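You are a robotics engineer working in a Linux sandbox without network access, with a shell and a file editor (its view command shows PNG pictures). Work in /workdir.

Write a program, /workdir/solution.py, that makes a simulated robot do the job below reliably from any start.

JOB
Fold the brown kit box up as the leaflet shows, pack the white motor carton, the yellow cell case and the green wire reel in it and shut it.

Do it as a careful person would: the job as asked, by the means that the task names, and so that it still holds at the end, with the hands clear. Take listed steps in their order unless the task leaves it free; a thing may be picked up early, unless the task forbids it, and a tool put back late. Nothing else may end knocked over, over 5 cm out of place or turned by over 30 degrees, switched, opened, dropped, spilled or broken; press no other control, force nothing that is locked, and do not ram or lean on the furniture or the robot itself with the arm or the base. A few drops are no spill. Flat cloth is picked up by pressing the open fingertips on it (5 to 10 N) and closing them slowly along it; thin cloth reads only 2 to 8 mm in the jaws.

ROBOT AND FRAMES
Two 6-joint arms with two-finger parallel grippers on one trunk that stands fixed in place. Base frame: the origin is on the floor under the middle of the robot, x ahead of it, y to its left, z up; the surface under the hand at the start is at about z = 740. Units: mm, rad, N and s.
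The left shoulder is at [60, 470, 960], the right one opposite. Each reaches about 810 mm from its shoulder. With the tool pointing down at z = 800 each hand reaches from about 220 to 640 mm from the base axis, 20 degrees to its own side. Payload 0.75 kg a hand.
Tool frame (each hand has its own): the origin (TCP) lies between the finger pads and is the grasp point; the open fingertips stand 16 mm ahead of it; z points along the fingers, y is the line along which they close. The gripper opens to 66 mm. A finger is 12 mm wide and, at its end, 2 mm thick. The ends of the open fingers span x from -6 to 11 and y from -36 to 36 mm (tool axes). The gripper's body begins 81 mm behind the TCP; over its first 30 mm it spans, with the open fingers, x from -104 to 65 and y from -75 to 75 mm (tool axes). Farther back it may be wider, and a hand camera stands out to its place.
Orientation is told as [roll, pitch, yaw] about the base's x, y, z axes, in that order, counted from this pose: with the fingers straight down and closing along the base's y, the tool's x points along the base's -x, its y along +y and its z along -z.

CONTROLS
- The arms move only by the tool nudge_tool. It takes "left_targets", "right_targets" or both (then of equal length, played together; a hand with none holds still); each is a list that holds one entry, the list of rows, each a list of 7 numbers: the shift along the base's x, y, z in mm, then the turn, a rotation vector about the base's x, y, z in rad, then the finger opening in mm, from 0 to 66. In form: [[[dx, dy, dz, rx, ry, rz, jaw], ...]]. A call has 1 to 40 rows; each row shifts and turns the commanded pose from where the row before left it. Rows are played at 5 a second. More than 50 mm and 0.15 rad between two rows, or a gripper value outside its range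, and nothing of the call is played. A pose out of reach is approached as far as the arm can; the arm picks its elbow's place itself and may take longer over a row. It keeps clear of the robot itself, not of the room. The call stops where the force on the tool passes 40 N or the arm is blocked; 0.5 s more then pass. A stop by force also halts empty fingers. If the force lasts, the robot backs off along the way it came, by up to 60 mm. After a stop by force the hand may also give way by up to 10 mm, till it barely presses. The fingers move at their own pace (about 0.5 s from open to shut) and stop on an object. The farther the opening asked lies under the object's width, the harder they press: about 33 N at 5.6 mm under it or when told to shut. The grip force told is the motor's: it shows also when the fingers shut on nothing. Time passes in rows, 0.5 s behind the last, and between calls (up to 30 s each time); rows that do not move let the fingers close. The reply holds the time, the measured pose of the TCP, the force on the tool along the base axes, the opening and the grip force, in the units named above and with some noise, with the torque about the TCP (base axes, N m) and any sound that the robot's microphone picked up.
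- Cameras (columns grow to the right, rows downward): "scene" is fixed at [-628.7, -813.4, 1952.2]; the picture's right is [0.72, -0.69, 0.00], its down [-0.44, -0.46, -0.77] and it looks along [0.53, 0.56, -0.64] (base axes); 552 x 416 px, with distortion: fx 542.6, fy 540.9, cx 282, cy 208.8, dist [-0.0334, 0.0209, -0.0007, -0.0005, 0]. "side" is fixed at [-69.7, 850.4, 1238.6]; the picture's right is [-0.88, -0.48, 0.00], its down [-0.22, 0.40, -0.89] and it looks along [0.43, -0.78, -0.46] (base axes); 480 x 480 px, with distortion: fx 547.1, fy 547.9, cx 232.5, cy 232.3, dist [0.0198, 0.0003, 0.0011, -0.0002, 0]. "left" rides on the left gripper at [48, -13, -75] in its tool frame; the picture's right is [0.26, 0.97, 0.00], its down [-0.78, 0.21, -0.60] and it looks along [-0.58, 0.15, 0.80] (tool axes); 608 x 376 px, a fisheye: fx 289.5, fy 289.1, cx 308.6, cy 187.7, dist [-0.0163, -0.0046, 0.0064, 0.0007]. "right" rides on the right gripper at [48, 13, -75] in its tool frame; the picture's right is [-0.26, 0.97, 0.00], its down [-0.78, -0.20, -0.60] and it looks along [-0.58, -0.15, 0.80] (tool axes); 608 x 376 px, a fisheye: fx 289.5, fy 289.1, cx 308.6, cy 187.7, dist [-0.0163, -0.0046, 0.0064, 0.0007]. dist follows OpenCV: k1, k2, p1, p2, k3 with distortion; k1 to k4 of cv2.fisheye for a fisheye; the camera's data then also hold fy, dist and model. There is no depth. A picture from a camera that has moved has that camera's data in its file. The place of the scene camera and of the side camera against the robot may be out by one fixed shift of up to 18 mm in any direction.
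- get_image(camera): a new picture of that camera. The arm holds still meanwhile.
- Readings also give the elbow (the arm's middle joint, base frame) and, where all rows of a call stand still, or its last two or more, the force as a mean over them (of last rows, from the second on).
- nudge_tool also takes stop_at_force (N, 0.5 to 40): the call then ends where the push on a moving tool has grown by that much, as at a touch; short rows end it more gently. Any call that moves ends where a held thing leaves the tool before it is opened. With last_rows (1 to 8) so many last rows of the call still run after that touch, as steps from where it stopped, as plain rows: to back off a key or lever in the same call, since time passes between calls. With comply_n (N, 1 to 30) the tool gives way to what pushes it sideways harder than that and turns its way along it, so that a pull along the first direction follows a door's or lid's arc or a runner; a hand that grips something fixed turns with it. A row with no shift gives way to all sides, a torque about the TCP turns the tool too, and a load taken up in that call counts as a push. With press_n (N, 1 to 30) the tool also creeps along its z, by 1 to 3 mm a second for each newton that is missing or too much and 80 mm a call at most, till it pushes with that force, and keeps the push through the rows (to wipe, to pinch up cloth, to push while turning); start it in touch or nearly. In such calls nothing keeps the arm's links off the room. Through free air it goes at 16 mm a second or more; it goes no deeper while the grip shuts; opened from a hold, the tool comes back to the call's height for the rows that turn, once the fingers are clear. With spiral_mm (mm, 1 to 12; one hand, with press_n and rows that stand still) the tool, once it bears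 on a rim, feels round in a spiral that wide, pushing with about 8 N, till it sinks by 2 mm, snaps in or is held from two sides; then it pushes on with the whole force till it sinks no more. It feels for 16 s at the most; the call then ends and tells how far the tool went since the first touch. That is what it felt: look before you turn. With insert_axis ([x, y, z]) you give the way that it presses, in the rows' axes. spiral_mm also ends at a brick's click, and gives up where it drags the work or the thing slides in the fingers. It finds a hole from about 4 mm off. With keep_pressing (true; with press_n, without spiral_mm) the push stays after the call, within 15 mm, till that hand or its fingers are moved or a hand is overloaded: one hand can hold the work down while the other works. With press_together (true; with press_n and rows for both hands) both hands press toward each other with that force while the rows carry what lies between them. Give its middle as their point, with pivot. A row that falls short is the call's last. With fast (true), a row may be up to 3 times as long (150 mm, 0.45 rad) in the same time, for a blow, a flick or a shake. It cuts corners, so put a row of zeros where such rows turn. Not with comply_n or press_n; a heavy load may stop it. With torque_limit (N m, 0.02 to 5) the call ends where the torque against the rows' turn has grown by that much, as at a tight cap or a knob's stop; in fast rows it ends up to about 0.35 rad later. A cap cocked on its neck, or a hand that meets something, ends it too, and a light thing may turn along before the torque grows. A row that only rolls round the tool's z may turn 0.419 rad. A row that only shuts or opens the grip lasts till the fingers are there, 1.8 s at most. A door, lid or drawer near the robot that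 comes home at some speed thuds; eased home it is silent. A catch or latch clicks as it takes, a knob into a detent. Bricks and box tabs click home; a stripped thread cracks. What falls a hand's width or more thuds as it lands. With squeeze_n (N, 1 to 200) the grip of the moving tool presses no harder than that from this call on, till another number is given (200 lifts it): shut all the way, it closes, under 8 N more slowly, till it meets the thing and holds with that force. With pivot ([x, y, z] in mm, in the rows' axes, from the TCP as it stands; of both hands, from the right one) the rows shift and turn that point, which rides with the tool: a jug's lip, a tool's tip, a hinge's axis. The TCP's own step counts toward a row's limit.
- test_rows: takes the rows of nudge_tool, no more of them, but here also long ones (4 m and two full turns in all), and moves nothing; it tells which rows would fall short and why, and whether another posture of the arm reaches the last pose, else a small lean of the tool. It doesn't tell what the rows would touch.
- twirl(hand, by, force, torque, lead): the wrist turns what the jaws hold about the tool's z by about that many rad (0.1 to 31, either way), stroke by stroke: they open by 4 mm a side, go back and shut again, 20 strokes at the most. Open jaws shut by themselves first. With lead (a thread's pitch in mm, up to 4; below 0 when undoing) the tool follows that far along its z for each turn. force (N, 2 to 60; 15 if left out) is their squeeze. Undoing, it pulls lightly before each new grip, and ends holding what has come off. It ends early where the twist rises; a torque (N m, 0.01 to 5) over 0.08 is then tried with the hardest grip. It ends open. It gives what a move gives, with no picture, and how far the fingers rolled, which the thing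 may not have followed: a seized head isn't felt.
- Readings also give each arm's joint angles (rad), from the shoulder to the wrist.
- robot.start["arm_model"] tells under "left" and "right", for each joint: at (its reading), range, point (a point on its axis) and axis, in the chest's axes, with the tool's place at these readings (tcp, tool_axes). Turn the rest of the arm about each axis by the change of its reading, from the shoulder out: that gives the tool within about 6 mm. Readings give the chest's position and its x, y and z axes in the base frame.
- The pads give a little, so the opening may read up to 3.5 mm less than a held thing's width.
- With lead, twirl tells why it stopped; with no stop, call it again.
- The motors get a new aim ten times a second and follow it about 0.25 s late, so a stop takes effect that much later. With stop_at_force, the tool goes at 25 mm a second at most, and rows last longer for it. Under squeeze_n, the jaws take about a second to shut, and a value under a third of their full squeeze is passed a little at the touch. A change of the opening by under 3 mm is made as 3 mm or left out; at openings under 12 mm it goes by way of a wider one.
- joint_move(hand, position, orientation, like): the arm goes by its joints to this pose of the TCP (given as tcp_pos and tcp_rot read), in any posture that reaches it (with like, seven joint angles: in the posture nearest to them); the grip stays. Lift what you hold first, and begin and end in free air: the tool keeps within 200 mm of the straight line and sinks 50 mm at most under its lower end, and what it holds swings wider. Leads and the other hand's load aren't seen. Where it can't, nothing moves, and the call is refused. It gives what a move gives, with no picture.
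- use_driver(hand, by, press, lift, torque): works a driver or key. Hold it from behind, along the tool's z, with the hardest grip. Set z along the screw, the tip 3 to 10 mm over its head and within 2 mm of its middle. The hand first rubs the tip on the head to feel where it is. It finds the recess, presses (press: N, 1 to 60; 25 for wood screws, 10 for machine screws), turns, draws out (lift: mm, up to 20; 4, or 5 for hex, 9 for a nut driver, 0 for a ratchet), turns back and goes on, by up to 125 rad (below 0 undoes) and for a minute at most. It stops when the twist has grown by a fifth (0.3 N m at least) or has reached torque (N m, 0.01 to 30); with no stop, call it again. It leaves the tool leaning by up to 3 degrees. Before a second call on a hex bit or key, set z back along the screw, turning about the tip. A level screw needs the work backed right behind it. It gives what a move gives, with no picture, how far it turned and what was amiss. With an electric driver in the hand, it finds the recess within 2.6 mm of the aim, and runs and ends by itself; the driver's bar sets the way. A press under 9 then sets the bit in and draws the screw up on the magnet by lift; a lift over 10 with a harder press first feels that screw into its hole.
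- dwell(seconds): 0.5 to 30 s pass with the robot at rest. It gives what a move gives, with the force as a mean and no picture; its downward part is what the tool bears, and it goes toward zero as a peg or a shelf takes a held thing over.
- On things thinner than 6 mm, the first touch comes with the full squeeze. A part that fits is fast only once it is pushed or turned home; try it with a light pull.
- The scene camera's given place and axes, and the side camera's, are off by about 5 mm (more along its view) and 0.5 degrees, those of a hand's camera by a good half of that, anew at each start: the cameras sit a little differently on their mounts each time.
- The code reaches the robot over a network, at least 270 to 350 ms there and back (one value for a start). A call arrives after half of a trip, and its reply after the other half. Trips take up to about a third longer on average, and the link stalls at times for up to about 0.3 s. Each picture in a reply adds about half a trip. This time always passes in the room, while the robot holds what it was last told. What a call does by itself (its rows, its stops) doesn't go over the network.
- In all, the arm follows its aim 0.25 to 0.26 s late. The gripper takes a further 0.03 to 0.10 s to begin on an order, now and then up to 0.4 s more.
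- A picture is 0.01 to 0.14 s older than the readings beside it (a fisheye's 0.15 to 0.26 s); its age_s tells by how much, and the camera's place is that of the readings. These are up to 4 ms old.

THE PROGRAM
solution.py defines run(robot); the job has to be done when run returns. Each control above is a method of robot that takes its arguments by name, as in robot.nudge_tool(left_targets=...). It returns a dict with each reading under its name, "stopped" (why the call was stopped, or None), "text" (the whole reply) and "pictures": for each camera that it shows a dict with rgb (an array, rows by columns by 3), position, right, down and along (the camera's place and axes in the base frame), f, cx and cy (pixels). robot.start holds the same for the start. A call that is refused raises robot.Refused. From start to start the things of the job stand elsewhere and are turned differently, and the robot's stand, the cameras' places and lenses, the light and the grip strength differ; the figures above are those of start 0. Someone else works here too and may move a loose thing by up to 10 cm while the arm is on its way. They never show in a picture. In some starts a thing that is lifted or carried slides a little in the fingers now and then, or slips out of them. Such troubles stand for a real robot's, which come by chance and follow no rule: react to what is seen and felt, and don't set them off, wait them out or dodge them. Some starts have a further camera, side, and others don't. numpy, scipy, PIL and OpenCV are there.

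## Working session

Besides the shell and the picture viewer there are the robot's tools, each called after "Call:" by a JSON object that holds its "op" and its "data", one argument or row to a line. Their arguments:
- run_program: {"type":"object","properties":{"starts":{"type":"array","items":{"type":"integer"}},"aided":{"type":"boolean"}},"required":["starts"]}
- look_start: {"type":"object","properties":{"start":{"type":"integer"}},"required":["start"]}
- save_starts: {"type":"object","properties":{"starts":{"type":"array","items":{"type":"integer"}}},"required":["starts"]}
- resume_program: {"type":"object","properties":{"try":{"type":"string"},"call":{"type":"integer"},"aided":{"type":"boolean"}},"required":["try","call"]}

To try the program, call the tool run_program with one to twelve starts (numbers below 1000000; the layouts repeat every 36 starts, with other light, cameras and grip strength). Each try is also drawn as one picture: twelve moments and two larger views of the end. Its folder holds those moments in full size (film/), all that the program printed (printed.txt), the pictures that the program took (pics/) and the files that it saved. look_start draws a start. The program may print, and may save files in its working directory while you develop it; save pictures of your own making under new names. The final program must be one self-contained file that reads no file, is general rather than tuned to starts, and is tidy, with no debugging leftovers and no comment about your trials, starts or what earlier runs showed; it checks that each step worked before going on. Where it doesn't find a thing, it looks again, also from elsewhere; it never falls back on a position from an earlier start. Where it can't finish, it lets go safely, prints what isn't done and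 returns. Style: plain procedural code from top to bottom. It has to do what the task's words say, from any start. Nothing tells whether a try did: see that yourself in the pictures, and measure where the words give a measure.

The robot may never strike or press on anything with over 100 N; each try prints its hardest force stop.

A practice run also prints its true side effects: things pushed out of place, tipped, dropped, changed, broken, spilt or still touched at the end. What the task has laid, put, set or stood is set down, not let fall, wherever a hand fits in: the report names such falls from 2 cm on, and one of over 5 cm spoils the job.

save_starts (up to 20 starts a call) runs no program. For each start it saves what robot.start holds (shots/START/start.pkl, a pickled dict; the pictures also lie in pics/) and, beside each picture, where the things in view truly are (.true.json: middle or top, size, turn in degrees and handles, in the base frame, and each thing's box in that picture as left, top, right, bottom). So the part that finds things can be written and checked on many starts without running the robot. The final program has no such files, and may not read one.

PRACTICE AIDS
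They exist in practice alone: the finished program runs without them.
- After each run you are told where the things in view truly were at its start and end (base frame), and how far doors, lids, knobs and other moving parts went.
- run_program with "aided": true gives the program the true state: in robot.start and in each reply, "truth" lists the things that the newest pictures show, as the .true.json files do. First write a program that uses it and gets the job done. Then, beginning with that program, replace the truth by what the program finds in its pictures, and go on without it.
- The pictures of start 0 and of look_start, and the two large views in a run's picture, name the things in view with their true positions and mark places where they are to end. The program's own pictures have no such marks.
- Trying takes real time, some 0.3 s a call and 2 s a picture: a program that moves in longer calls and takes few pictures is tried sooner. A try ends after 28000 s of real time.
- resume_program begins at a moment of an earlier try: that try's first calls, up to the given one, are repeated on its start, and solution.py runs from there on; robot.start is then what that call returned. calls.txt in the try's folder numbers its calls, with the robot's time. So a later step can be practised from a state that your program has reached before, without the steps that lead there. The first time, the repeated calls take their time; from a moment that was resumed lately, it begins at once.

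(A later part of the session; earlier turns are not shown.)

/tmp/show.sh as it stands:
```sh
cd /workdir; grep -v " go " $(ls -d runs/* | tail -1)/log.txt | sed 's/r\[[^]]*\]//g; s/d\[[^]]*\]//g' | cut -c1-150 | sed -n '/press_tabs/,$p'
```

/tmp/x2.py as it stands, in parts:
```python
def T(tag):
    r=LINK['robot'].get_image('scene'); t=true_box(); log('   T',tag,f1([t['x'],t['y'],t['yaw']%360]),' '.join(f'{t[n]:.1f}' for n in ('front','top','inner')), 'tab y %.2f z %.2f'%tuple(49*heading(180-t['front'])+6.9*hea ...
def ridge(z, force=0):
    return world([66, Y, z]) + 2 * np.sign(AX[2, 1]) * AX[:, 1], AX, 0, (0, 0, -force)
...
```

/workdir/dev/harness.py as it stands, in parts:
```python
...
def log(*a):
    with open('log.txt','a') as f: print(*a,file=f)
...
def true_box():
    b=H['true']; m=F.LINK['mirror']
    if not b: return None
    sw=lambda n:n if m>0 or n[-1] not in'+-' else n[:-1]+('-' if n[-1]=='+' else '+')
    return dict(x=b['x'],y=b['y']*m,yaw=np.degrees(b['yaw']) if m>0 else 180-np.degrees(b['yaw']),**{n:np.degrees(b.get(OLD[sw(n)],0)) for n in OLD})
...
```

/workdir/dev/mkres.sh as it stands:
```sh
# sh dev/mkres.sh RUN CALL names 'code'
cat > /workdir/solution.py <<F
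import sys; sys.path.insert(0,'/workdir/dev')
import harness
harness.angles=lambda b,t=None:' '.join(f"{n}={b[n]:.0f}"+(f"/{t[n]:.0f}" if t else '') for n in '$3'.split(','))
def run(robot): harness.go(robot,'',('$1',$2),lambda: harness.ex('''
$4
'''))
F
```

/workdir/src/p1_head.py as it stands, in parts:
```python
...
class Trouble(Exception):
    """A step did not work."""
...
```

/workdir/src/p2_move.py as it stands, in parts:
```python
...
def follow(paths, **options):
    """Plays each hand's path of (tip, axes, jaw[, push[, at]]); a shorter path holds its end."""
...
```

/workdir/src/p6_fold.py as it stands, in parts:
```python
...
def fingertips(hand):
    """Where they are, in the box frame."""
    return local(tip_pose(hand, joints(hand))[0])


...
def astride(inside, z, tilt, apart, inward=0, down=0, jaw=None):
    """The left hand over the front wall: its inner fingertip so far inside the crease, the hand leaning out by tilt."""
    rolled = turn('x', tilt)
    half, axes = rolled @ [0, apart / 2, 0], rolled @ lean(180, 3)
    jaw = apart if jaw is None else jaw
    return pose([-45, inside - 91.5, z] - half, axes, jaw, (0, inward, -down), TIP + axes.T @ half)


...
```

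```bash
cd /workdir; sh /tmp/show.sh; cp good_158.py solution.py
```

```text
339 press_tabs:13 l [-44.6 -91.4 13.7]   F[-5 5 -5] g8.6 | r [66.4 -89.4 52.6]   F[5 13 17] g0.0  
341 press_tabs:20 l [-45.3 -90.7 9.7]   F[-1 3 8] g8.8 | r [63.8 -89.2 52.5]   F[-5 -5 25] g0.0  
343 press_tabs:20 l [-44.9 -91.0 9.2]   F[-1 2 9] g8.8 | r [63.9 -89.1 51.9]   F[-2 -3 30] g0.0  
345 press_tabs:20 l [-46.6 -89.6 15.1]   F[-2 -0 -6] g15.6 | r [63.9 -89.1 51.9]   F[-1 1 34] g0.0  
347 press_tabs:20 l [-46.3 -90.4 13.5]   F[7 -7 12] g11.6 | r [64.3 -88.8 51.6]   F[0 6 32] g0.0  
349 press_tabs:20 l [-47.3 -89.5 15.1]   F[-4 2 -4] g14.8 | r [63.9 -89.7 52.6]   F[3 6 37] g0.0  
351 press_tabs:22 l [-48.4 -89.5 16.5]   F[-1 0 -4] g15.1 | r [64.4 -89.3 51.7]   F[2 4 23] g0.0  
353 press_tabs:28 l [-46.5 -88.3 19.1]   F[2 -1 -1] g15.4 | r [65.0 -90.6 81.5]   F[-0 1 -4] g0.0  
357 press_tabs:13 l [-47.0 -89.3 18.5]   F[-0 -0 5] g8.5 | r [66.8 -92.2 52.9]   F[-0 1 14] g0.0  
359 press_tabs:20 l [-46.8 -89.0 16.7]   F[2 -2 13] g8.6 | r [66.5 -91.0 51.0]   F[2 6 26] g0.0  
361 press_tabs:20 l [-47.0 -89.3 16.7]   F[1 -2 14] g8.6 | r [66.2 -91.9 52.0]   F[4 12 28] g0.0  
363 press_tabs:20 l [-47.4 -87.0 17.3]   F[-5 3 -3] g14.6 | r [66.4 -91.9 51.9]   F[3 7 34] g0.0  
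365 press_tabs:20 l [-45.2 -89.9 10.3]   F[4 -4 9] g9.7 | r [66.4 -92.6 51.4]   F[9 19 33] g0.0  
367 press_tabs:20 l [-46.5 -88.3 13.8]   F[-2 2 -4] g15.8 | r [66.2 -93.4 52.4]   F[9 18 33] g0.0  
369 press_tabs:22 l [-47.1 -87.3 15.4]   F[-1 1 -6] g15.4 | r [66.6 -94.8 52.0]   F[4 8 22] g0.0  
371 press_tabs:28 l [-46.1 -88.2 18.0]   F[-7 6 -3] g14.9 | r [64.6 -94.8 83.9]   F[1 2 -4] g0.0  
375 press_tabs:13 l [-46.2 -88.6 17.5]   F[2 -3 5] g8.6 | r [66.9 -97.0 48.5]   F[-4 -9 16] g0.0  
377 press_tabs:20 l [-46.2 -88.6 17.5]   F[2 -1 12] g8.6 | r [67.7 -97.2 48.3]   F[4 11 24] g0.0  
379 press_tabs:20 l [-46.5 -88.3 17.5]   F[1 -1 13] g8.6 | r [67.4 -97.0 47.7]   F[-2 -3 31] g0.0  
381 press_tabs:20 l [-45.0 -85.9 14.6]   F[-10 9 -1] g15.4 | r [67.3 -98.1 48.1]   F[-5 -9 33] g0.0  
383 press_tabs:20 l [-43.6 -88.6 11.1]   F[5 -4 8] g8.5 | r [67.4 -96.8 47.1]   F[1 2 31] g0.0  
385 press_tabs:20 l [-43.1 -85.2 18.1]   F[-5 6 -5] g16.3 | r [67.3 -97.8 48.1]   F[5 9 33] g0.0  
387 press_tabs:22 l [-43.0 -86.0 18.6]   F[-3 4 -5] g15.8 | r [67.1 -97.7 48.1]   F[2 -0 21] g0.0  
389 press_tabs:28 l [-43.6 -86.2 20.7]   F[-7 8 -4] g15.1 | r [64.9 -100.0 82.8]   F[-3 -6 -4] g0.0  
393 press_tabs:13 l [-42.8 -89.2 16.9]   F[6 -6 4] g8.5 | r [62.7 -85.3 53.6]   F[1 5 16] g0.0  
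395 press_tabs:20 l [-42.5 -89.4 15.8]   F[8 -7 14] g8.6 | r [62.6 -85.0 52.0]   F[-1 -2 25] g0.0  
397 press_tabs:20 l [-43.3 -90.1 15.6]   F[7 -6 13] g8.6 | r [62.6 -85.0 52.0]   F[1 5 32] g0.0  
399 press_tabs:20 l [-44.7 -88.4 16.1]   F[-4 3 -4] g14.6 | r [63.0 -85.1 51.4]   F[5 11 34] g0.0  
401 press_tabs:20 l [-45.3 -88.8 14.9]   F[-5 3 14] g9.6 | r [63.3 -85.7 52.2]   F[6 14 30] g0.0  
403 press_tabs:20 l [-43.3 -86.0 20.0]   F[-6 6 -4] g15.8 | r [62.6 -85.1 51.2]   F[1 6 36] g0.0  
405 press_tabs:22 l [-44.0 -86.8 20.0]   F[-6 5 -4] g15.4 | r [63.7 -85.9 51.9]   F[3 9 21] g0.0  
407 press_tabs:28 l [-42.3 -87.9 21.5]   F[-1 2 -4] g13.8 | r [61.4 -88.7 83.9]   F[-0 -2 -4] g0.0  
409 roll_front:68 l [-42.9 -90.4 83.0]   F[1 -0 -3] g50.5  
411 roll_front:70 r [63.1 -86.5 141.0]   F[0 1 -4] g0.0  
   T end [447.7 49.5 183.1] 52 40 80 88 88
wall 71 t 743.5
```

```bash
cd /workdir; cat > /tmp/body.py <<'E'
def chk(tag):
    T(tag)
    if true_box()['top']>80 and true_box()['inner']+true_box()['top']>178: raise Trouble('in')
for f,d in ((24,10),(28,10),(28,18)):
    follow({'right': [ridge(52, f-k) for k in (1,0,0)], 'left': [astride(8.4, 17, 0, 10, 0, d, 0)]})
chk('r28')
yc=fingertips('left')[1]+91.5
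follow({'left': [astride(yc, z, 0, 0, jaw=j) for z,j in ((17,12),(17,12),(18,20),(22,20),(35,20),(50,20),(62,20),(62,0),(62,0),(62,0))], 'right': [ridge(52, 26)]}); chk('up')
yc+=yc-91.5-fingertips('left')[1]
follow({'left': [astride(yc+2.5, z, 0, 0, 0, f) for z,f in ((58,0),(56,4),(54,8),(53,12))]}); chk('l12')
for f in (17,22,26):
    follow({'left': [astride(yc+2.5, 52, 0, 0, 0, f-k) for k in (2,0)]}); chk('l%d'%f)
E
python /tmp/mk.py; sh dev/mkres.sh 160 301 front,top,inner "exec(open('/tmp/x2.py').read())"; cat > /tmp/show.sh <<'E'
cd /workdir; grep -v " go " $(ls -d runs/* | tail -1)/log.txt | sed 's/r\[[^]]*\]//g; s/d\[[^]]*\]//g' | cut -c1-160 | sed -n '/T 16/,$p'
E
```

```text
(no output)
```

Call:
{"op": "resume_program", "data": {
  "try": "160_start148",
  "call": 301,
  "aided": true
}}

```text
start 148: the program ran to its end; ended at 676 s after 53 calls; force stops 0; side effects: kit box roll is still touched; picture: runs/177_start148/film.png
truly, at the start (base frame, mm): brown kit box middle [450.0, 220.0, 741.0], turned 176.0 degrees; white motor carton middle [589.0, 501.0, 755.0], turned 64.0 degrees; brown kit box inside top [450.0, 218.0, 743.0], turned 176.0 degrees; yellow cell case middle [436.0, -302.0, 751.0], turned 157.0 degrees; green wire reel middle [413.0, 469.0, 754.0], turned 18.0 degrees; brown kit box right lid wing middle [332.0, -3.0, 741.0], turned to 0.0 degrees (shut 90.0, open 0.0); brown kit box right back ear middle [331.0, 112.0, 741.0], turned to 0.0 degrees (shut 90.0, open 0.0); brown kit box lid middle [433.0, -7.0, 741.0], turned to 0.0 degrees (shut 90.0, open 0.0); brown kit box right front ear middle [348.0, 345.0, 741.0], turned to -0.0 degrees (shut 90.0, open 0.0); brown kit box inner wall middle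 [462.0, 391.0, 741.0], turned to 0.0 degrees (shut 90.0, open 0.0); brown kit box wall top middle [460.0, 363.0, 741.0], turned to -0.0 degrees (shut 90.0, open 0.0); brown kit box back wall middle [441.0, 104.0, 741.0], turned to -0.0 degrees (shut 90.0, open 0.0); brown kit box lid flap middle [425.0, -113.0, 741.0], turned to 0.0 degrees (shut 90.0, open 0.0); brown kit box front wall middle [458.0, 336.0, 741.0], turned to -0.0 degrees (shut 90.0, open 0.0); brown kit box right side middle [339.0, 228.0, 741.0], turned to 0.0 degrees (shut 90.0, open 0.0); brown kit box left lid wing middle [534.0, -18.0, 741.0], turned to 0.0 degrees (shut 90.0, open 0.0)
truly, at the end (base frame, mm): brown kit box middle [451.0, 50.0, 741.0], turned -177.0 degrees; white motor carton middle [589.0, 501.0, 755.0], turned 64.0 degrees; brown kit box inside top [451.0, 48.0, 743.0], turned -177.0 degrees; yellow cell case middle [438.0, -385.0, 751.0], turned -179.0 degrees; green wire reel middle [406.0, 495.0, 754.0], turned 18.0 degrees; brown kit box wall top middle [446.0, 137.0, 790.0], turned to 90.6 degrees (shut 90.0, open 0.0); brown kit box left front ear middle [503.0, 141.0, 765.0], turned to 90.1 degrees (shut 90.0, open 0.0); brown kit box right front ear middle [390.0, 135.0, 765.0], turned to 90.1 degrees (shut 90.0, open 0.0); brown kit box inner wall middle [446.0, 134.0, 766.0], turned to 89.8 degrees (shut 90.0, open 0.0); brown kit box front wall middle [446.0, 141.0, 766.0], turned to 90.6 degrees (shut 90.0, open 0.0); brown kit box right side middle [365.0, 45.0, 766.0], turned to 91.5 degrees (shut 90.0, open 0.0); brown kit box left side middle [537.0, 55.0, 766.0], turned to 91.5 degrees (shut 90.0, open 0.0); brown kit box right back ear middle [398.0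, -43.0, 765.0], turned to 87.5 degrees (shut 90.0, open 0.0); brown kit box left back ear middle [515.0, -36.0, 765.0], turned to 88.0 degrees (shut 90.0, open 0.0); brown kit box back wall middle [458.0, -66.0, 742.0], turned to -0.0 degrees (shut 90.0, open 0.0); brown kit box right lid wing middle [364.0, -186.0, 742.0], turned to 0.2 degrees (shut 90.0, open 0.0)
truly, parts that move: brown kit box right lid wing turns from 90 (shut) to 0 (open) degrees: 0 at the start, 0 to 0.2 on the way, 0.2 at the end; brown kit box right back ear turns from 90 (shut) to 0 (open) degrees: 0 at the start, 0 to 87.8 on the way, 87.5 at the end; brown kit box lid turns from 90 (shut) to 0 (open) degrees: 0 at the start, -0.2 to 0.2 on the way, 0 at the end; brown kit box right front ear turns from 90 (shut) to 0 (open) degrees: -0 at the start, -0 to 90.2 on the way, 90.1 at the end; brown kit box inner wall turns from 90 (shut) to 0 (open) degrees: 0 at the start, 0 to 139.9 on the way, 89.8 at the end; brown kit box wall top turns from 90 (shut) to 0 (open) degrees: -0 at the start, -0 to 90.6 on the way, 90.6 at the end; brown kit box back wall turns from 90 (shut) to 0 (open) degrees: -0 at the start, -0.5 to 0.2 on the way, -0 at the end; brown kit box lid flap turns from 90 (shut) to 0 (open) degrees: 0 at the start, 0 to 0.3 on the way, 0.3 at the end
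trouble in
```

```bash
cd /workdir; sh /tmp/show.sh; sh dev/mkres.sh 160 297 front,top,inner "exec(open('/tmp/x2.py').read())"
```

```text
   T 16 [450.7 49.8 183.2] 90.5 59.6 119.9 tab y 6.41 z 3.84 
343 <module>:2 l [-46.4 -91.2 10.3]   F[1 -1 9] g8.4 | r [64.8 -89.2 52.2]   F[1 6 25] g0.0  
345 <module>:2 l [-46.4 -91.2 10.3]   F[-1 -0 8] g8.5 | r [63.4 -89.0 52.9]   F[-2 -2 30] g0.0  
347 <module>:2 l [-45.8 -90.5 9.2]   F[-3 2 14] g8.5 | r [63.6 -88.5 52.2]   F[2 6 27] g0.0  
   T r28 [451.3 49.9 183.2] 90.2 67.8 112.2 tab y 6.40 z 2.98 
350 <module>:2 l [-46.7 -92.2 66.5]   F[2 -2 -4] g0.0 | r [64.2 -88.5 51.5]   F[-8 -13 24] g0.0  
   T up [451.2 50.0 183.3] 89.7 72.0 106.8 tab y 7.57 z 2.58 
353 <module>:2 l [-43.7 -88.3 51.3]   F[7 -6 16] g0.0  ['heard: click, click']
   T l12 [451.2 49.9 183.3] 90.6 89.9 90.5 tab y 6.56 z 0.34 click, click
TROUBLE in
wall 40 t 674.8
```

Call:
{"op": "resume_program", "data": {
  "try": "160_start140",
  "call": 297,
  "aided": true
}}

```text
start 140: the program ran to its end; ended at 645 s after 47 calls; force stops 0; side effects: kit box front is still touched; kit box roll is still touched; kit box inner is still touched; picture: runs/178_start140/film.png
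truly, at the start (base frame, mm): brown kit box middle [326.0, 74.0, 741.0], turned -168.0 degrees; white motor carton middle [499.0, 311.0, 755.0], turned -75.0 degrees; brown kit box inside top [326.0, 72.0, 743.0], turned -168.0 degrees; yellow cell case middle [384.0, -451.0, 751.0], turned 110.0 degrees; green wire reel middle [309.0, 411.0, 754.0], turned 113.0 degrees; brown kit box left front ear middle [411.0, 211.0, 741.0], turned to -0.0 degrees (shut 90.0, open 0.0); brown kit box inner wall middle [291.0, 242.0, 741.0], turned to 0.0 degrees (shut 90.0, open 0.0); brown kit box wall top middle [297.0, 215.0, 741.0], turned to -0.0 degrees (shut 90.0, open 0.0); brown kit box front wall middle [302.0, 188.0, 741.0], turned to -0.0 degrees (shut 90.0, open 0.0); brown kit box right back ear middle [240.0, -62.0, 741.0], turned to 0.0 degrees (shut 90.0, open 0.0); brown kit box back wall middle [349.0, -40.0, 741.0], turned to -0.0 degrees (shut 90.0, open 0.0); brown kit box right lid wing middle [273.0, -172.0, 741.0], turned to 0.0 degrees (shut 90.0, open 0.0); brown kit box right side middle [217.0, 51.0, 741.0], turned to 0.0 degrees (shut 90.0, open 0.0); brown kit box lid middle [371.0, -149.0, 741.0], turned to 0.0 degrees (shut 90.0, open 0.0); brown kit box left side middle [435.0, 96.0, 741.0], turned to 0.0 degrees (shut 90.0, open 0.0); brown kit box left back ear middle [458.0, -18.0, 741.0], turned to 0.0 degrees (shut 90.0, open 0.0)
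truly, at the end (base frame, mm): brown kit box middle [437.0, 48.0, 742.0], turned -177.0 degrees; white motor carton middle [496.0, 373.0, 755.0], turned 0.0 degrees; brown kit box inside top [437.0, 47.0, 743.0], turned -177.0 degrees; yellow cell case middle [384.0, -451.0, 751.0], turned 110.0 degrees; green wire reel middle [309.0, 411.0, 754.0], turned 113.0 degrees; brown kit box left front ear middle [490.0, 139.0, 765.0], turned to 89.8 degrees (shut 90.0, open 0.0); brown kit box front wall middle [433.0, 140.0, 766.0], turned to 90.4 degrees (shut 90.0, open 0.0); brown kit box inner wall middle [433.0, 133.0, 767.0], turned to 94.1 degrees (shut 90.0, open 0.0); brown kit box right front ear middle [377.0, 134.0, 765.0], turned to 89.8 degrees (shut 90.0, open 0.0); brown kit box wall top middle [433.0, 136.0, 791.0], turned to 86.5 degrees (shut 90.0, open 0.0); brown kit box right side middle [351.0, 45.0, 766.0], turned to 91.3 degrees (shut 90.0, open 0.0); brown kit box left side middle [523.0, 52.0, 766.0], turned to 91.5 degrees (shut 90.0, open 0.0); brown kit box right back ear middle [383.0, -43.0, 766.0], turned to 87.7 degrees (shut 90.0, open 0.0); brown kit box left back ear middle [499.0, -38.0, 766.0], turned to 87.9 degrees (shut 90.0, open 0.0); box leaflet middle [676.0, 100.0, 873.0], turned -89.0 degrees; brown kit box back wall middle [442.0, -68.0, 742.0], turned to -0.5 degrees (shut 90.0, open 0.0)
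truly, parts that move: brown kit box left front ear turns from 90 (shut) to 0 (open) degrees: -0 at the start, -0 to 90.2 on the way, 89.8 at the end; brown kit box inner wall turns from 90 (shut) to 0 (open) degrees: 0 at the start, 0 to 139.5 on the way, 94.1 at the end; brown kit box wall top turns from 90 (shut) to 0 (open) degrees: -0 at the start, -0 to 86.5 on the way, 86.5 at the end; brown kit box front wall turns from 90 (shut) to 0 (open) degrees: -0 at the start, -1 to 90.7 on the way, 90.4 at the end; brown kit box right back ear turns from 90 (shut) to 0 (open) degrees: 0 at the start, 0 to 88.1 on the way, 87.7 at the end; brown kit box back wall turns from 90 (shut) to 0 (open) degrees: -0 at the start, -0.9 to 0.2 on the way, -0.5 at the end; brown kit box right lid wing turns from 90 (shut) to 0 (open) degrees: 0 at the start, 0 to 0.2 on the way, 0.2 at the end; brown kit box right side turns from 90 (shut) to 0 (open) degrees: 0 at the start, 0 to 91.3 on the way, 91.3 at the end
trouble in
```

```bash
cd /workdir; sh /tmp/show.sh; cp good_158.py solution.py
```

```text
   T 16 [435.8 47.7 182.3] 90.5 60.0 119.5 tab y 6.43 z 3.80 
339 <module>:2 l [-45.0 -92.1 8.4]   F[-3 2 8] g8.8 | r [63.9 -90.5 53.8]   F[-2 -2 27] g0.0  
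341 <module>:2 l [-44.6 -92.1 7.9]   F[-3 3 9] g8.8 | r [64.0 -90.5 53.8]   F[-4 -3 32] g0.0  
343 <module>:2 l [-43.6 -92.6 5.2]   F[0 -0 10] g8.8 | r [63.3 -89.4 51.5]   F[-5 -7 31] g0.0  ['heard: click, click']
   T r28 [437.0 48.3 182.6] 90.3 85.6 95.0 tab y 6.38 z 0.90 click, click
TROUBLE in
wall 38 t 644.8
```

```bash
cd /workdir; cmp solution.py good_158.py && echo same; wc solution.py; ls dev/src_cand158 src; grep -n "^def " solution.py | head -150
```

```text
same
 1582 11515 81350 solution.py
dev/src_cand158:
p1_head.py
p2_move.py
p3_see.py
p4_find.py
p5_look.py
p6_fold.py
p7_pack.py
p8_run.py

src:
p1_head.py
p2_move.py
p3_see.py
p4_find.py
p5_look.py
p6_fold.py
p7_pack.py
p8_run.py
37:def turn(axis, degrees):
43:def rotation(vector):
47:def rotvec(matrix):
51:def unit(v):
55:def heading(degrees):
59:def wrapped(degrees):
63:def lean(toward, tilt, roll=0):
68:def between(keys, steps):
75:def shoulder(hand):
79:def chain(hand, q):
94:def forward(hand, q):
98:def inverse(hand, tcp, axes, like=None):
117:def joint_torques(hand, q, force, at):
123:def weight(hand, q):
132:def comfortable(hand, tip, axes):
138:def eased(hand, tip, axes, pitch=1.09):
150:def call(control, **arguments):
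158:def real(hand):
162:def joints(hand):
166:def gap(hand):
170:def tip_pose(hand, q):
176:def aim(hand):
180:def reset_command(hand):
186:def take_over(mirror):
194:def command_row(hand, tip, axes, jaw, push=(0, 0, 0), at=TIP):
218:def has_eased_off():
223:def follow(paths, **options):
250:def straight(start, end, jaw, twist=0.1):
257:def swing(hand, start, end, jaw):
270:def correct_command(hand, before):
282:def travel(goals, height=845):
298:def lift(hand, rise=60, jaw=None):
305:def watching(hand, spot, toward, tilt, distance, roll=0):
312:def take_picture(hand):
318:def cut_blank():
347:def edge_marks():
362:def panel_map():
375:def placed(box):
386:def world(point):
390:def turned(axes):
394:def local(point, box=BOX):
400:def nominal_mount(hand):
407:def camera_pose(hand, q, calibration):
414:def project(view, points):
422:def sample(image, pixels):
428:def table_points(xs, ys, z=TABLE):
432:def make_view(hand, picture):
443:def filtered(view):
471:def visible_marks(view, box):
498:def mark_pixels(view, frames, keep, spots):
503:def edge_search(view, box, reach):
533:def fit_box(views, box, spread, reaches=(12, 6, 3)):
572:def blank_guesses(views):
601:def blank_in_view(view, box):
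613:def likeness(view, name):
625:def item_score(view, like, name, pose, floor):
643:def find_item(view, name, near=(450, 0), within=620, floor=TABLE):
668:def both_pictures(spots, toward, tilt, distance):
673:def survey():
688:def fingertip_pixels(view, calibration):
695:def fingertips_seen(view):
706:def apparent_pose(view, calibration, place):
714:def solve_calibration(views):
743:def calibrate():
770:def post(hand, toward=90, x=410):
775:def poses_between(start, goal, step=6):
782:def match_score(views, box, name):
801:def likely_folds(views, box, name):
819:def locate(views):
832:def look(*changed):
853:def glance(hand):
879:def pose(tip, axes, jaw, push=(0, 0, 0), at=TIP):
884:def fingertips(hand):
889:def lies_at(goal, within):
895:def drag_blank(goal):
923:def pin(hand, spot, leaning, force, level=3):
931:def start_flap(name):
963:def overbend(angle):
968:def bend_side(name, peak, attempt):
1005:def fold_ear(name, peak):
1029:def astride(inside, z, tilt, apart, inward=0, down=0, jaw=None):
1037:def pinch_wall(z):
1043:def press_tabs(y):
1072:def roll_front():
1110:def on_lid(back, lid, along, outside=0):
1116:def tipped(point, angle):
1121:def on_wall(grip, z=22, jaw=0, angle=0):
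1127:def take_wall(grip, squeeze):
1136:def leave_wall(grip):
1140:def raise_lid():
1162:def at_lid(point, axes, jaw, push=(0, 0, 0)):
1168:def on_wing(name, along, slant, angle, radius, jaw):
1175:def pinch_wing(name, along, slant, angle, radius):
1186:def fold_wing(name, grip, peak):
1200:def fold_lid_flap(attempt):
1243:def slide_tray(goal):
1257:def spot_item(views, name):
1265:def search_item(name):
1274:def grasp_plan(name, hand, place, goal, headings):
1290:def carry(name, goal, headings):
1327:def in_the_way(place):
1336:def free_spot(name, views):
1354:def clear_the_way(views):
1364:def unpacked():
1379:def pack():
1401:def lower_lid():
1432:def tuck_flap():
1451:def press_shut():
1468:def let_go():
1481:def work(what, done, step, changed=(), tries=3):
1496:def bring_to(place, within=10):
1506:def fold(place, what, done, step, changed, tries=4):
1511:def fold_side(name):
1524:def fold_tray():
1535:def fold_lid():
1548:def shut():
1570:def run(robot):
```

```bash
cd /workdir; cat /tmp/body.py; echo ------; cat /tmp/mk.py; echo ------; cat /tmp/show.sh; echo -----; cat dev/mkres.sh; echo ----; diff <(cat dev/src_cand158/p*.py) <(cat src/p*.py)
```

```text
def chk(tag):
    T(tag)
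    if true_box()['top']>80 and true_box()['inner']+true_box()['top']>178: raise Trouble('in')
for f,d in ((24,10),(28,10),(28,18)):
    follow({'right': [ridge(52, f-k) for k in (1,0,0)], 'left': [astride(8.4, 17, 0, 10, 0, d, 0)]})
chk('r28')
yc=fingertips('left')[1]+91.5
follow({'left': [astride(yc, z, 0, 0, jaw=j) for z,j in ((17,12),(17,12),(18,20),(22,20),(35,20),(50,20),(62,20),(62,0),(62,0),(62,0))], 'right': [ridge(52, 26)]}); chk('up')
yc+=yc-91.5-fingertips('left')[1]
follow({'left': [astride(yc+2.5, z, 0, 0, 0, f) for z,f in ((58,0),(56,4),(54,8),(53,12))]}); chk('l12')
for f in (17,22,26):
    follow({'left': [astride(yc+2.5, 52, 0, 0, 0, f-k) for k in (2,0)]}); chk('l%d'%f)
------
import sys
s=open('/workdir/good_158.py').read()
a=s.index('def roll_front'); b=s.index("    for y in fingertips('left')[1] + np.array([1.3")
r=s[a:b].replace('"""Raises the front wall, rolls its inner wall over the ears, pinches both and presses the tabs home."""','')
r=r.replace("if gap('left') > 13:","if gap('left') > 13 or z == 12:")
head='''def T(tag):
    r=LINK['robot'].get_image('scene'); t=true_box(); log('   T',tag,f1([t['x'],t['y'],t['yaw']%360]),' '.join(f'{t[n]:.1f}' for n in ('front','top','inner')), 'tab y %.2f z %.2f'%tuple(49*heading(180-t['front'])+6.9*heading(180-t['front']-t['top'])+48.6*heading(180-t['front']-t['top']-t['inner'])), LINK['heard'])
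def ridge(z, force=0):
    return world([66, Y, z]) + 2 * np.sign(AX[2, 1]) * AX[:, 1], AX, 0, (0, 0, -force)
'''
tail='''
roll_front()
Y=fingertips('left')[1]+1.3
AX=eased('right', world([66, Y, 52]), turned(lean(225, 32, -90)), 1.0)[1]
T('pinched')
travel({'right': ridge(72)}, 812)
follow({'right': [ridge(*key) for key in ((66,), (62,), (58,), (56, 4), (55, 8), (54, 12), (53, 16))], 'left': [astride(8.4, 19, 0, 10, 0, 3, 0)]}, squeeze_n=8)
T('16')
'''
open('/tmp/x2.py','w').write(head+r+tail+open('/tmp/body.py').read())
------
cd /workdir; grep -v " go " $(ls -d runs/* | tail -1)/log.txt | sed 's/r\[[^]]*\]//g; s/d\[[^]]*\]//g' | cut -c1-160 | sed -n '/T 16/,$p'
-----
# sh dev/mkres.sh RUN CALL names 'code'
cat > /workdir/solution.py <<F
import sys; sys.path.insert(0,'/workdir/dev')
import harness
harness.angles=lambda b,t=None:' '.join(f"{n}={b[n]:.0f}"+(f"/{t[n]:.0f}" if t else '') for n in '$3'.split(','))
def run(robot): harness.go(robot,'',('$1',$2),lambda: harness.ex('''
$4
'''))
F
----
1044c1044,1047
<     """The left hand holds the front wall closed and the right presses on its top. Tells whether the tabs went home."""
---
>     """The left hand holds the front wall closed and the right presses on its top. Tells whether the tabs went home.
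> 
>     The pinch leads the tabs to their slots but also brakes them, so it opens in turns while the press goes on.
>     """
1048a1052,1053
>     pinching = [astride(8.4, 17, 0, 10, 0, 10, 0)]
>     opening = [astride(8.4, 17, 0, 10, 0, 0, jaw) for jaw in (12, 12, 15, 15)]
1054c1059,1060
<         for force in (24, 28, 31, 33):
---
>         for forces, left in (((21, 23, 24), pinching), ((25, 27, 28), pinching), ((28, 30, 31), pinching),
>                              ((31,), opening), ((28, 28, 28, 29, 30, 31), pinching), ((32,), opening)):
1056,1057c1062
<                 follow({'right': [ridge(52, force - less) for less in (3, 1, 0)],
<                         'left': [astride(8.4, 17, 0, 10, 0, 10, 0)]})
---
>                 follow({'right': [ridge(52, force) for force in forces], 'left': left})
1059,1060c1064,1065
<         follow({'left': [astride(8.4, 17, 0, 10, 0, 0, jaw) for jaw in (0, 12, 12, 15, 15)], 'right': [ridge(52, 24)]})
<         if entered:     # the tabs go all the way only once the wall is let go
---
>         follow({'left': opening, 'right': [ridge(52, 24)]})
>         if entered:
```

```bash
cd /workdir; cp dev/src_cand158/p*.py src/; sed -n 1025,1110p good_158.py; sed -n 146,250p good_158.py
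```

```text
            + [at(88, 24, z) for z in (30, 30, 45, 65, 90)]})
    lift(OTHER[hand])


def astride(inside, z, tilt, apart, inward=0, down=0, jaw=None):
    """The left hand over the front wall: its inner fingertip so far inside the crease, the hand leaning out by tilt."""
    rolled = turn('x', tilt)
    half, axes = rolled @ [0, apart / 2, 0], rolled @ lean(180, 3)
    jaw = apart if jaw is None else jaw
    return pose([-45, inside - 91.5, z] - half, axes, jaw, (0, inward, -down), TIP + axes.T @ half)


def pinch_wall(z):
    """Closes the left fingers on the front wall and its inner wall at this height."""
    closing = (18, 19), (15, 16), (12, 13), *[(8.4, 10)] * 4
    follow({'left': [astride(inside, z, 0, apart, 0, 3, 0) for inside, apart in closing]})


def press_tabs(y):
    """The left hand holds the front wall closed and the right presses on its top. Tells whether the tabs went home."""
    def ridge(z, force=0):
        return world([66, y, z]) + 2 * np.sign(axes[2, 1]) * axes[:, 1], axes, 0, (0, 0, -force)

    axes, home = eased('right', world([66, y, 52]), turned(lean(225, 32, -90)), 1.0)[1], False
    travel({'right': ridge(72)}, 812)
    follow({'right': [ridge(*key) for key in ((66,), (62,), (58,), (56, 4), (55, 8), (54, 12), (53, 16))],
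            'left': [astride(8.4, 19, 0, 10, 0, 3, 0)]}, squeeze_n=8)
    top = fingertips('right')[2]
    try:
        for force in (24, 28, 31, 33):
            if 'click' not in LINK['heard'] and fingertips('right')[2] > 46:
                follow({'right': [ridge(52, force - less) for less in (3, 1, 0)],
                        'left': [astride(8.4, 17, 0, 10, 0, 10, 0)]})
        entered = 'click' in LINK['heard'] or 46 < fingertips('right')[2] < top - 2.8
        follow({'left': [astride(8.4, 17, 0, 10, 0, 0, jaw) for jaw in (0, 12, 12, 15, 15)], 'right': [ridge(52, 24)]})
        if entered:     # the tabs go all the way only once the wall is let go
            follow({'right': [ridge(51, force) for force in (23, 26, 28, 28, 28)]})
            home = True
    except Trouble as why:
        print(f'pressing the tabs home: {why}')
    follow({'right': [ridge(*key) for key in ((53, 12), (55, 4), (60,), (68,), (78,))],
            'left': [astride(8.4, 19, 0, 10, jaw=15)]})
    for hand in SIDE:
        correct_command(hand, joints(hand))
    return home


def roll_front():
    """Raises the front wall, rolls its inner wall over the ears, pinches both and presses the tabs home."""
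    pin('right', *FLAPS['inner'][5:], 20)
    LINK['heard'] = ''
    if BOX['front'] + BOX['inner'] < 22:
        start_flap('inner')
    if BOX['front'] < 30:   # the shut fingers lift the wall from well under its edge and open on the way over it
        rise = [(-120, 12, 31, 0, 0, 0), (-109, 2.5, 31, 0, 0, 0), (-105, 2.5, 31, 0, 1, 0), (-98, 6, 33, 0, 3, 0),
                (-86, 14, 35, 0, 3, 0), (-74, 26, 35, 0, 3, 0), (-59, 42, 35, 0, 3, 0), (-41, 56, 35, 0, 2, 0),
                (-31, 63, 35, 30, 1, 0), (-22, 67, 35, 62, 1, 0), (0, 69, 35, 62, 1, 0), (16, 68, 35, 62, 1, 1),
                (31, 62, 35, 55, 2, 2)]
    else:                   # the outer finger sets the wall upright while the inner one stays clear above it
        rise = [(-14, 92, 45, 66, 0, 0), (-8, 80, 45, 66, 0, 0), (12, 80, 45, 66, 1, 0), (28, 80, 45, 66, 3, 0),
                (43, 80, 45, 66, 4, 0), (41, 67, 38, 55, 4, 1)]
    roll = [(35, 54, 30, 44, 2, 4), (34, 44, 22, 39.5, 0, 7), (31, 35, 17, 35, 0, 7), (25, 27, 10, 28, 0, 5),
            (20, 22, 4, 22, 0, 3)]
    travel({'left': astride(*rise[0])})
    BOX.update(front=52, top=39, inner=78)
    follow({'left': [astride(*key) for key in between(rise + roll, 3)]}, squeeze_n=200)
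    pinch_wall(20)
    lift('right', 75)
    for z in (12, 9):       # a weak grip needs the longer lever near the inner wall's edge
        if gap('left') > 13:
            follow({'left': [astride(20, height, 0, 24, 0, 2) for height in np.linspace(20, z, 4)]})
            pinch_wall(z)
            call('dwell', seconds=4)
    if not 5 < gap('left') < 13:
        raise Trouble('the inner wall did not close')
    follow({'left': [astride(8.4, 19, 0, 10, 0, 3, 0)] * 2}, squeeze_n=8)
    for y in fingertips('left')[1] + np.array([1.3, -2.2, -5.5, 4.5]):
        if press_tabs(y) or 'click' in LINK['heard'] and press_tabs(y):
            BOX.update(front=90, top=92, inner=87)
            break
    follow({'left': [astride(8.4, z, 0, 10, jaw=jaw) for z, jaw in ((20, 30), (20, 50), (40, 50), (65, 50), (85, 50))]},
           squeeze_n=200)
    lift('right')


def on_lid(back, lid, along, outside=0):


# ---------------------------------------------------------------- moving the arms

def call(control, **arguments):
    """Calls the robot and keeps its readings and the sounds that it has picked up, which may come with any reply."""
    reply = getattr(LINK['robot'], control)(**arguments)
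    LINK['reply'] = {**LINK['reply'], **reply}
    LINK['heard'] += str(reply.get('heard', ''))
    return reply


def real(hand):
    return hand if LINK['mirror'] > 0 else OTHER[hand]


def joints(hand):
    return np.delete(np.array(LINK['reply'][real(hand) + '_joint angles'], float), 2)


def gap(hand):
    return float(np.clip(LINK['reply'][real(hand) + '_finger_gap'], 0, 66))


def tip_pose(hand, q):
    """The true place of the fingertips and the tool's true axes at these joint readings."""
    tcp, axes = forward(hand, q + ARM[hand]['calibration'][:6])
    return tcp + axes @ TIP, axes


def aim(hand):
    return tip_pose(hand, ARM[hand]['q'])


def reset_command(hand):
    """After a stop the robot commands the pose it stands in; the next free moves correct what is left."""
    q = joints(hand)
    ARM[hand].update(q=q, command=forward(hand, q - 0.85 * SAG * weight(hand, q)), push=np.zeros(3), rests=0)


def take_over(mirror):
    """Starts afresh. With mirror -1 the program works in the room's mirror image, with the hands swapped."""
    LINK['mirror'] = mirror
    for hand in SIDE:
        ARM[hand] = {'calibration': np.zeros(12), 'way': np.zeros(6), 'jaw': 66, 'brightest': -9, 'load': None}
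        reset_command(hand)


def command_row(hand, tip, axes, jaw, push=(0, 0, 0), at=TIP):
    """A row that brings the fingertips truly there and pushes so at a point of the tool, for all the arm's give."""
    arm, push = ARM[hand], np.array(push, float)
    offsets = arm['calibration'][:6]
    q = inverse(hand, tip - axes @ TIP, axes, arm['q'] + offsets)
    if q is None or (q - offsets < JOINT_LOW).any() or (q - offsets > JOINT_HIGH).any():
        raise Trouble(f'the {real(hand)} hand cannot reach the place')
    step = q - offsets - arm['q'] + 0.25 * joint_torques(hand, q, push - arm['push'], at) / STIFFNESS
    moved = np.clip(np.abs(step) / 0.0015, 0, 1)
    way = (1 - moved) * arm['way'] + moved * np.sign(step)
    arm.update(q=q - offsets, way=way, push=push, jaw=jaw, last=(tip, axes, jaw, push, at))
    own = weight(hand, q)
    band = DEAD_BAND + LOADED_BAND * np.abs(own - joint_torques(hand, q, push, at))
    if push[2] < -7:    # a firm press has to outweigh the shoulder's friction while that joint lifts
        push = push + [0, 0, 800 * min(0, way[1]) * STIFFNESS[1] * band[1] / np.hypot(*(tip - shoulder(hand))[:2])]
    lead = band * way + joint_torques(hand, q, push, at) / STIFFNESS - SAG * own
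    (old_tcp, old_axes), (tcp, tool) = arm['command'], forward(hand, arm['q'] + lead)
    shift, spin = tcp - old_tcp, rotvec(tool @ old_axes.T)
    shift, spin = unit(shift) * min(np.linalg.norm(shift), 49), unit(spin) * min(np.linalg.norm(spin), 0.148)
    arm['command'] = old_tcp + shift, rotation(spin) @ old_axes
    m = LINK['mirror']
    return np.r_[shift * [1, m, 1], spin * [m, 1, m], jaw].tolist()


def has_eased_off():
    """Whether a hand that should press hard hardly presses: overloaded between two calls, the robot lets up untold."""
    return any(ARM[hand]['push'][2] < -18 and LINK['reply'][real(hand) + '_force'][2] < 6 for hand in SIDE)


def follow(paths, **options):
    """Plays each hand's path of (tip, axes, jaw[, push[, at]]); a shorter path holds its end."""
    count = max(len(path) for path in paths.values())
    paths = {hand: (path + path[-1:] * count)[:count] for hand, path in paths.items()}
    for start in range(0, count, 40):
        kept = {hand: dict(ARM[hand]) for hand in paths}
        try:
            rows = {real(hand) + '_targets': [[command_row(hand, *pose) for pose in path[start:start + 40]]]
                    for hand, path in paths.items()}
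            if 'would fall short' in call('test_rows', **rows)['text']:
                raise Trouble('a pose is out of reach')
            reply = call('nudge_tool', **rows, **options)
        except (Trouble, LINK['robot'].Refused) as why:
            ARM.update(kept)
            raise Trouble(str(why)) from None
        stop = (reply['stopped'] or 'out of reach' in reply['text'] and 'a pose was out of reach'
                or has_eased_off() and 'the robot has eased off')
        if stop:
            for hand in SIDE:
                reset_command(hand)
            if 'left the tool' not in stop:
                raise Trouble(stop)
            played = start + int(stop.split('row ')[1].split()[0])
            return follow({hand: paths[hand][min(played, count - 1):] if hand in paths else [ARM[hand]['last']]
                           for hand in SIDE}, **options)


def straight(start, end, jaw, twist=0.1):
```

```bash
cd /workdir; sed -n 1465,1582p good_158.py; sed -n 1,36p good_158.py; cat dev/ed.py; cat dev/tabs2.py; cat dev/wrapper.py
```

```text
# ---------------------------------------------------------------- the job

def let_go():
    """Puts back what a hand carries, opens the fingers a little and lifts both hands clear."""
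    for hand in SIDE:
        load, ARM[hand]['load'] = ARM[hand]['load'], None
        try:
            if load:
                travel({hand: (*load, 0)}, TABLE + 74)
            if aim(hand)[0][2] < TABLE + 220:
                lift(hand, 70, min(66, gap(hand) + 12))
        except Trouble as why:
            print(f'letting go with the {real(hand)} hand: {why}')


def work(what, done, step, changed=(), tries=3):
    """Does a step, with a fresh look after each go, until the pictures show that it has worked."""
    for attempt in range(tries):
        if done():
            return
        try:
            step(attempt)
        except Trouble as why:
            print(f'{what}: {why}')
            let_go()
        look(*changed)
    if not done():
        raise Trouble(f'{what} did not work')


def bring_to(place, within=10):
    """Slides the box to a place, where it lies within the hands' reach and clear of the robot's stand."""
    slide, changed = (slide_tray, ['back']) if BOX['back'] > 28 else (drag_blank, [])
    try:
        work('sliding the box into place', lambda: lies_at(place, within), lambda _: slide(place), changed, 6)
    except Trouble:
        if not lies_at(place, 16):
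            raise


def fold(place, what, done, step, changed, tries=4):
    """Like work, with the box brought to the place before each go."""
    work(what, done, lambda attempt: bring_to(place, 7 if attempt else 10) or step(attempt), changed, tries)


def fold_side(name):
    """Folds a side wall up, and goes on till it is seen to stand upright."""
    def step(attempt):
        if attempt and name == 'side+' and BOX[name] < 20:  # the table's edge may have been in a finger's way
            bring_to({**WORK, 'x': WORK['x'] + 20 * (BOX['x'] < WORK['x'] + 10)}, 8)
        else:
            bring_to(WORK, 7 if attempt else 10)
        bend_side(name, overbend(92 if BOX[name] > 67 else 89), attempt)

    ears = [ear for ear in PANELS if PANELS[ear][0] == name]
    work(f'folding the {name} panel', lambda: BOX[name] > 84, step, [name] + ears, 12)


def fold_tray():
    """Side walls up, ears in, and the front wall rolled over its ears and locked."""
    for name in ('side+', 'side-'):
        fold_side(name)
    for name in ('front ear+', 'front ear-', 'back ear+', 'back ear-'):
        fold(FRONT_WORK, f'folding the {name} panel', lambda: BOX[name] > 78,
             lambda attempt: fold_ear(name, 155 + 4 * attempt), [name])
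    fold(FRONT_WORK, 'rolling the front wall', lambda: BOX['front'] > 80 and BOX['top'] + BOX['inner'] > 165,
         lambda _: roll_front(), ['front'], 6)


def fold_lid():
    """Raises the lid, folds its wings and flap in and turns the tray round for packing."""
    def wing(name, grip):
        fold(LID_WORK, f'folding the {name} panel', lambda: BOX[name] > 66,
             lambda attempt: fold_wing(name, grip, 130 + 2 * attempt), ['back', name])

    fold(WORK, 'raising the lid', lambda: BOX['back'] > 28, lambda _: raise_lid(), ['back'])
    wing('wing+', (135, 32))
    fold(LID_WORK, 'folding the flap', lambda: BOX['flap'] > 86, fold_lid_flap, ['back', 'flap'])
    wing('wing-', (96, 64))     # the hand has to pass below the folded flap
    bring_to(TRAY)


def shut():
    """Lowers the lid with its wings inside, tucks the flap in and presses it shut."""
    def step(attempt):
        LINK['pressed'] = False
        if BOX['back'] > 80 and BOX['lid'] > 84:
            LINK['pressed'] = press_shut()
        elif BOX['back'] > 80 and BOX['lid'] > 60:
            tuck_flap()
        elif BOX['back'] > 80:
            BOX.update(back=48, lid=40)
        else:
            bring_to({**TRAY, 'x': TRAY['x'] + 8 * min(attempt, 2)}, 7)   # the stand may have been in a hand's way
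            lower_lid()

    def is_shut():
        """The lid lay low under the finger, it has stayed down, and it hides every item."""
        return LINK['pressed'] and BOX['back'] > 80 and BOX['lid'] >= 86 and len(unpacked()) == len(ITEMS)

    work('shutting the lid', is_shut, step, ['back'], 9)
    travel({'left': post('left')})


def run(robot):
    LINK.update(robot=robot, reply=robot.start, heard='', packed=False, pressed=False, lever=1)
    take_over(1)
    try:
        clear_the_way(calibrate())
        fold_tray()
        fold_lid()
        pack()
        shut()
        print('The box is folded, packed and shut.')
    except Trouble as why:
        let_go()
        print(f'Not done: {why}.')
"""Fold the kit box, pack the motor carton, the cell case and the wire reel in it, and shut it.

Lengths are in mm, forces in N and the box's angles in degrees. The box frame has its origin under the middle of the
box's bottom, +Y toward the lid and z up from the table. The hand cameras do all the looking.
"""
from itertools import product

import cv2
import numpy as np
from scipy.ndimage import binary_fill_holes
from scipy.optimize import least_squares
from scipy.spatial.transform import Rotation

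TABLE = 740.0
SIDE = {'left': 1, 'right': -1}
OTHER = {'left': 'right', 'right': 'left'}
TIP = np.array([3.0, 0.0, 16.0])                        # midway between the fingertips, in the tool frame
JOINT_LOW = np.array([-3.04, -1.80, 0.05, -3.04, -1.82, -3.04])
JOINT_HIGH = np.array([3.02, 1.19, 3.07, 3.02, 2.16, 3.02])
STIFFNESS = np.array([130, 200, 600, 36, 100, 25.0])    # N m for each rad
SAG = np.array([0, 3, 1.55, 12.8, 8.1, 60]) / 1000      # rad for each N m of the arm's weight
DEAD_BAND = np.array([2.4, 7.6, 6.3, 1.75, 3.7, 3.4]) / 1000    # rad by which friction lets a joint trail its command
LOADED_BAND = np.array([0, 1.48, 0.17, 0, 0, 0]) / 1000         # and so much more for each N m that it bears

LINK = {}       # the robot, its last reply, whether left and right are swapped, and how the job stands
ARM = {}        # for each hand: its commanded pose, its aim and its calibration
BOX = {}        # the box's place (x, y, yaw) and the angle of each crease
ITEM = {}       # for each item on the table: x, y, yaw


class Trouble(Exception):
    """A step did not work."""


# ---------------------------------------------------------------- geometry and kinematics

import glob
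def sub(old,new,count=1):
    hits=[f for f in sorted(glob.glob('/workdir/src/p*.py')) if old in open(f).read()]
    assert len(hits)==1,(len(hits),old[:70]); s=open(hits[0]).read(); assert count==0 or s.count(old)==count,(s.count(old),old[:70]); open(hits[0],'w').write(s.replace(old,new))
def func(name,new):
    import re
    for f in sorted(glob.glob('/workdir/src/p*.py')):
        s=open(f).read(); m=re.search(r'^def '+name+r'\(.*?(?=^\S|\Z)',s[:],re.S|re.M)
        if m:
            a=s.index('def '+name+'(') if s.startswith('def '+name+'(') else s.index('\ndef '+name+'(')+1; r=re.search(r'\n(?=\S)',s[a:]); b=a+r.end() if r else len(s)
            tail='\n\n\n' if r else '\n\n'
            open(f,'w').write(s[:a]+(new.strip('\n')+tail if new.strip() else '')+s[b:]); return
    raise KeyError(name)
import sys,glob,re
def nums(s): return [float(v) for v in s.split()]
for pat in sys.argv[1:]:
  for d in sorted(glob.glob('/workdir/runs/'+pat)):
    try: L=open(d+'/log.txt').read().split('\n')
    except Exception: continue
    out=[]; cur=None; first=None
    for l in L:
        w=l.split()
        if len(w)>2 and w[1].startswith('press_tabs') and '| r' in l:
            m=re.findall(r'([lr]) \[([^]]*)\] d\[([^]]*)\] r\[[^]]*\] F\[([^]]*)\] g([\d.]+)',l); (_,lp,ld,lf,lg),(_,rp,rd,rf,rg)=m
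            first=first or w[1]
            if w[1]==first: cur=[]; out.append(cur)
            cur.append((nums(lp),nums(rp),nums(rf),'click' in l,'stopped' in l))
        elif len(w)>2 and w[1]=='LOOK' and "('front',)" in l: out.append('|'+re.search(r'front=\S+',l).group(0)[6:])
    s=''
    for c in out:
        if isinstance(c,str): s+=' '+c; continue
        a=c[0]; b=c[:-1] or c; zmin=min(x[1][2] for x in b)
        res='CLICK%.0f'%[x[2][2] for x in c if x[3]][0] if any(x[3] for x in c) else 'slip' if zmin<46 else 'sank' if zmin<a[1][2]-2.8 else 'stop' if any(x[4] for x in c) else 'hold'
        s+=f" {a[1][1]-a[0][1]:+.1f}({a[1][1]+91.5:+.0f},{a[1][2]:.0f}){res}"
    if s: print(d.split('/')[-1].replace('_start','/'),s)
import sys; sys.path.insert(0,'/workdir/dev')
import harness
def run(robot): harness.go(robot,'')
```

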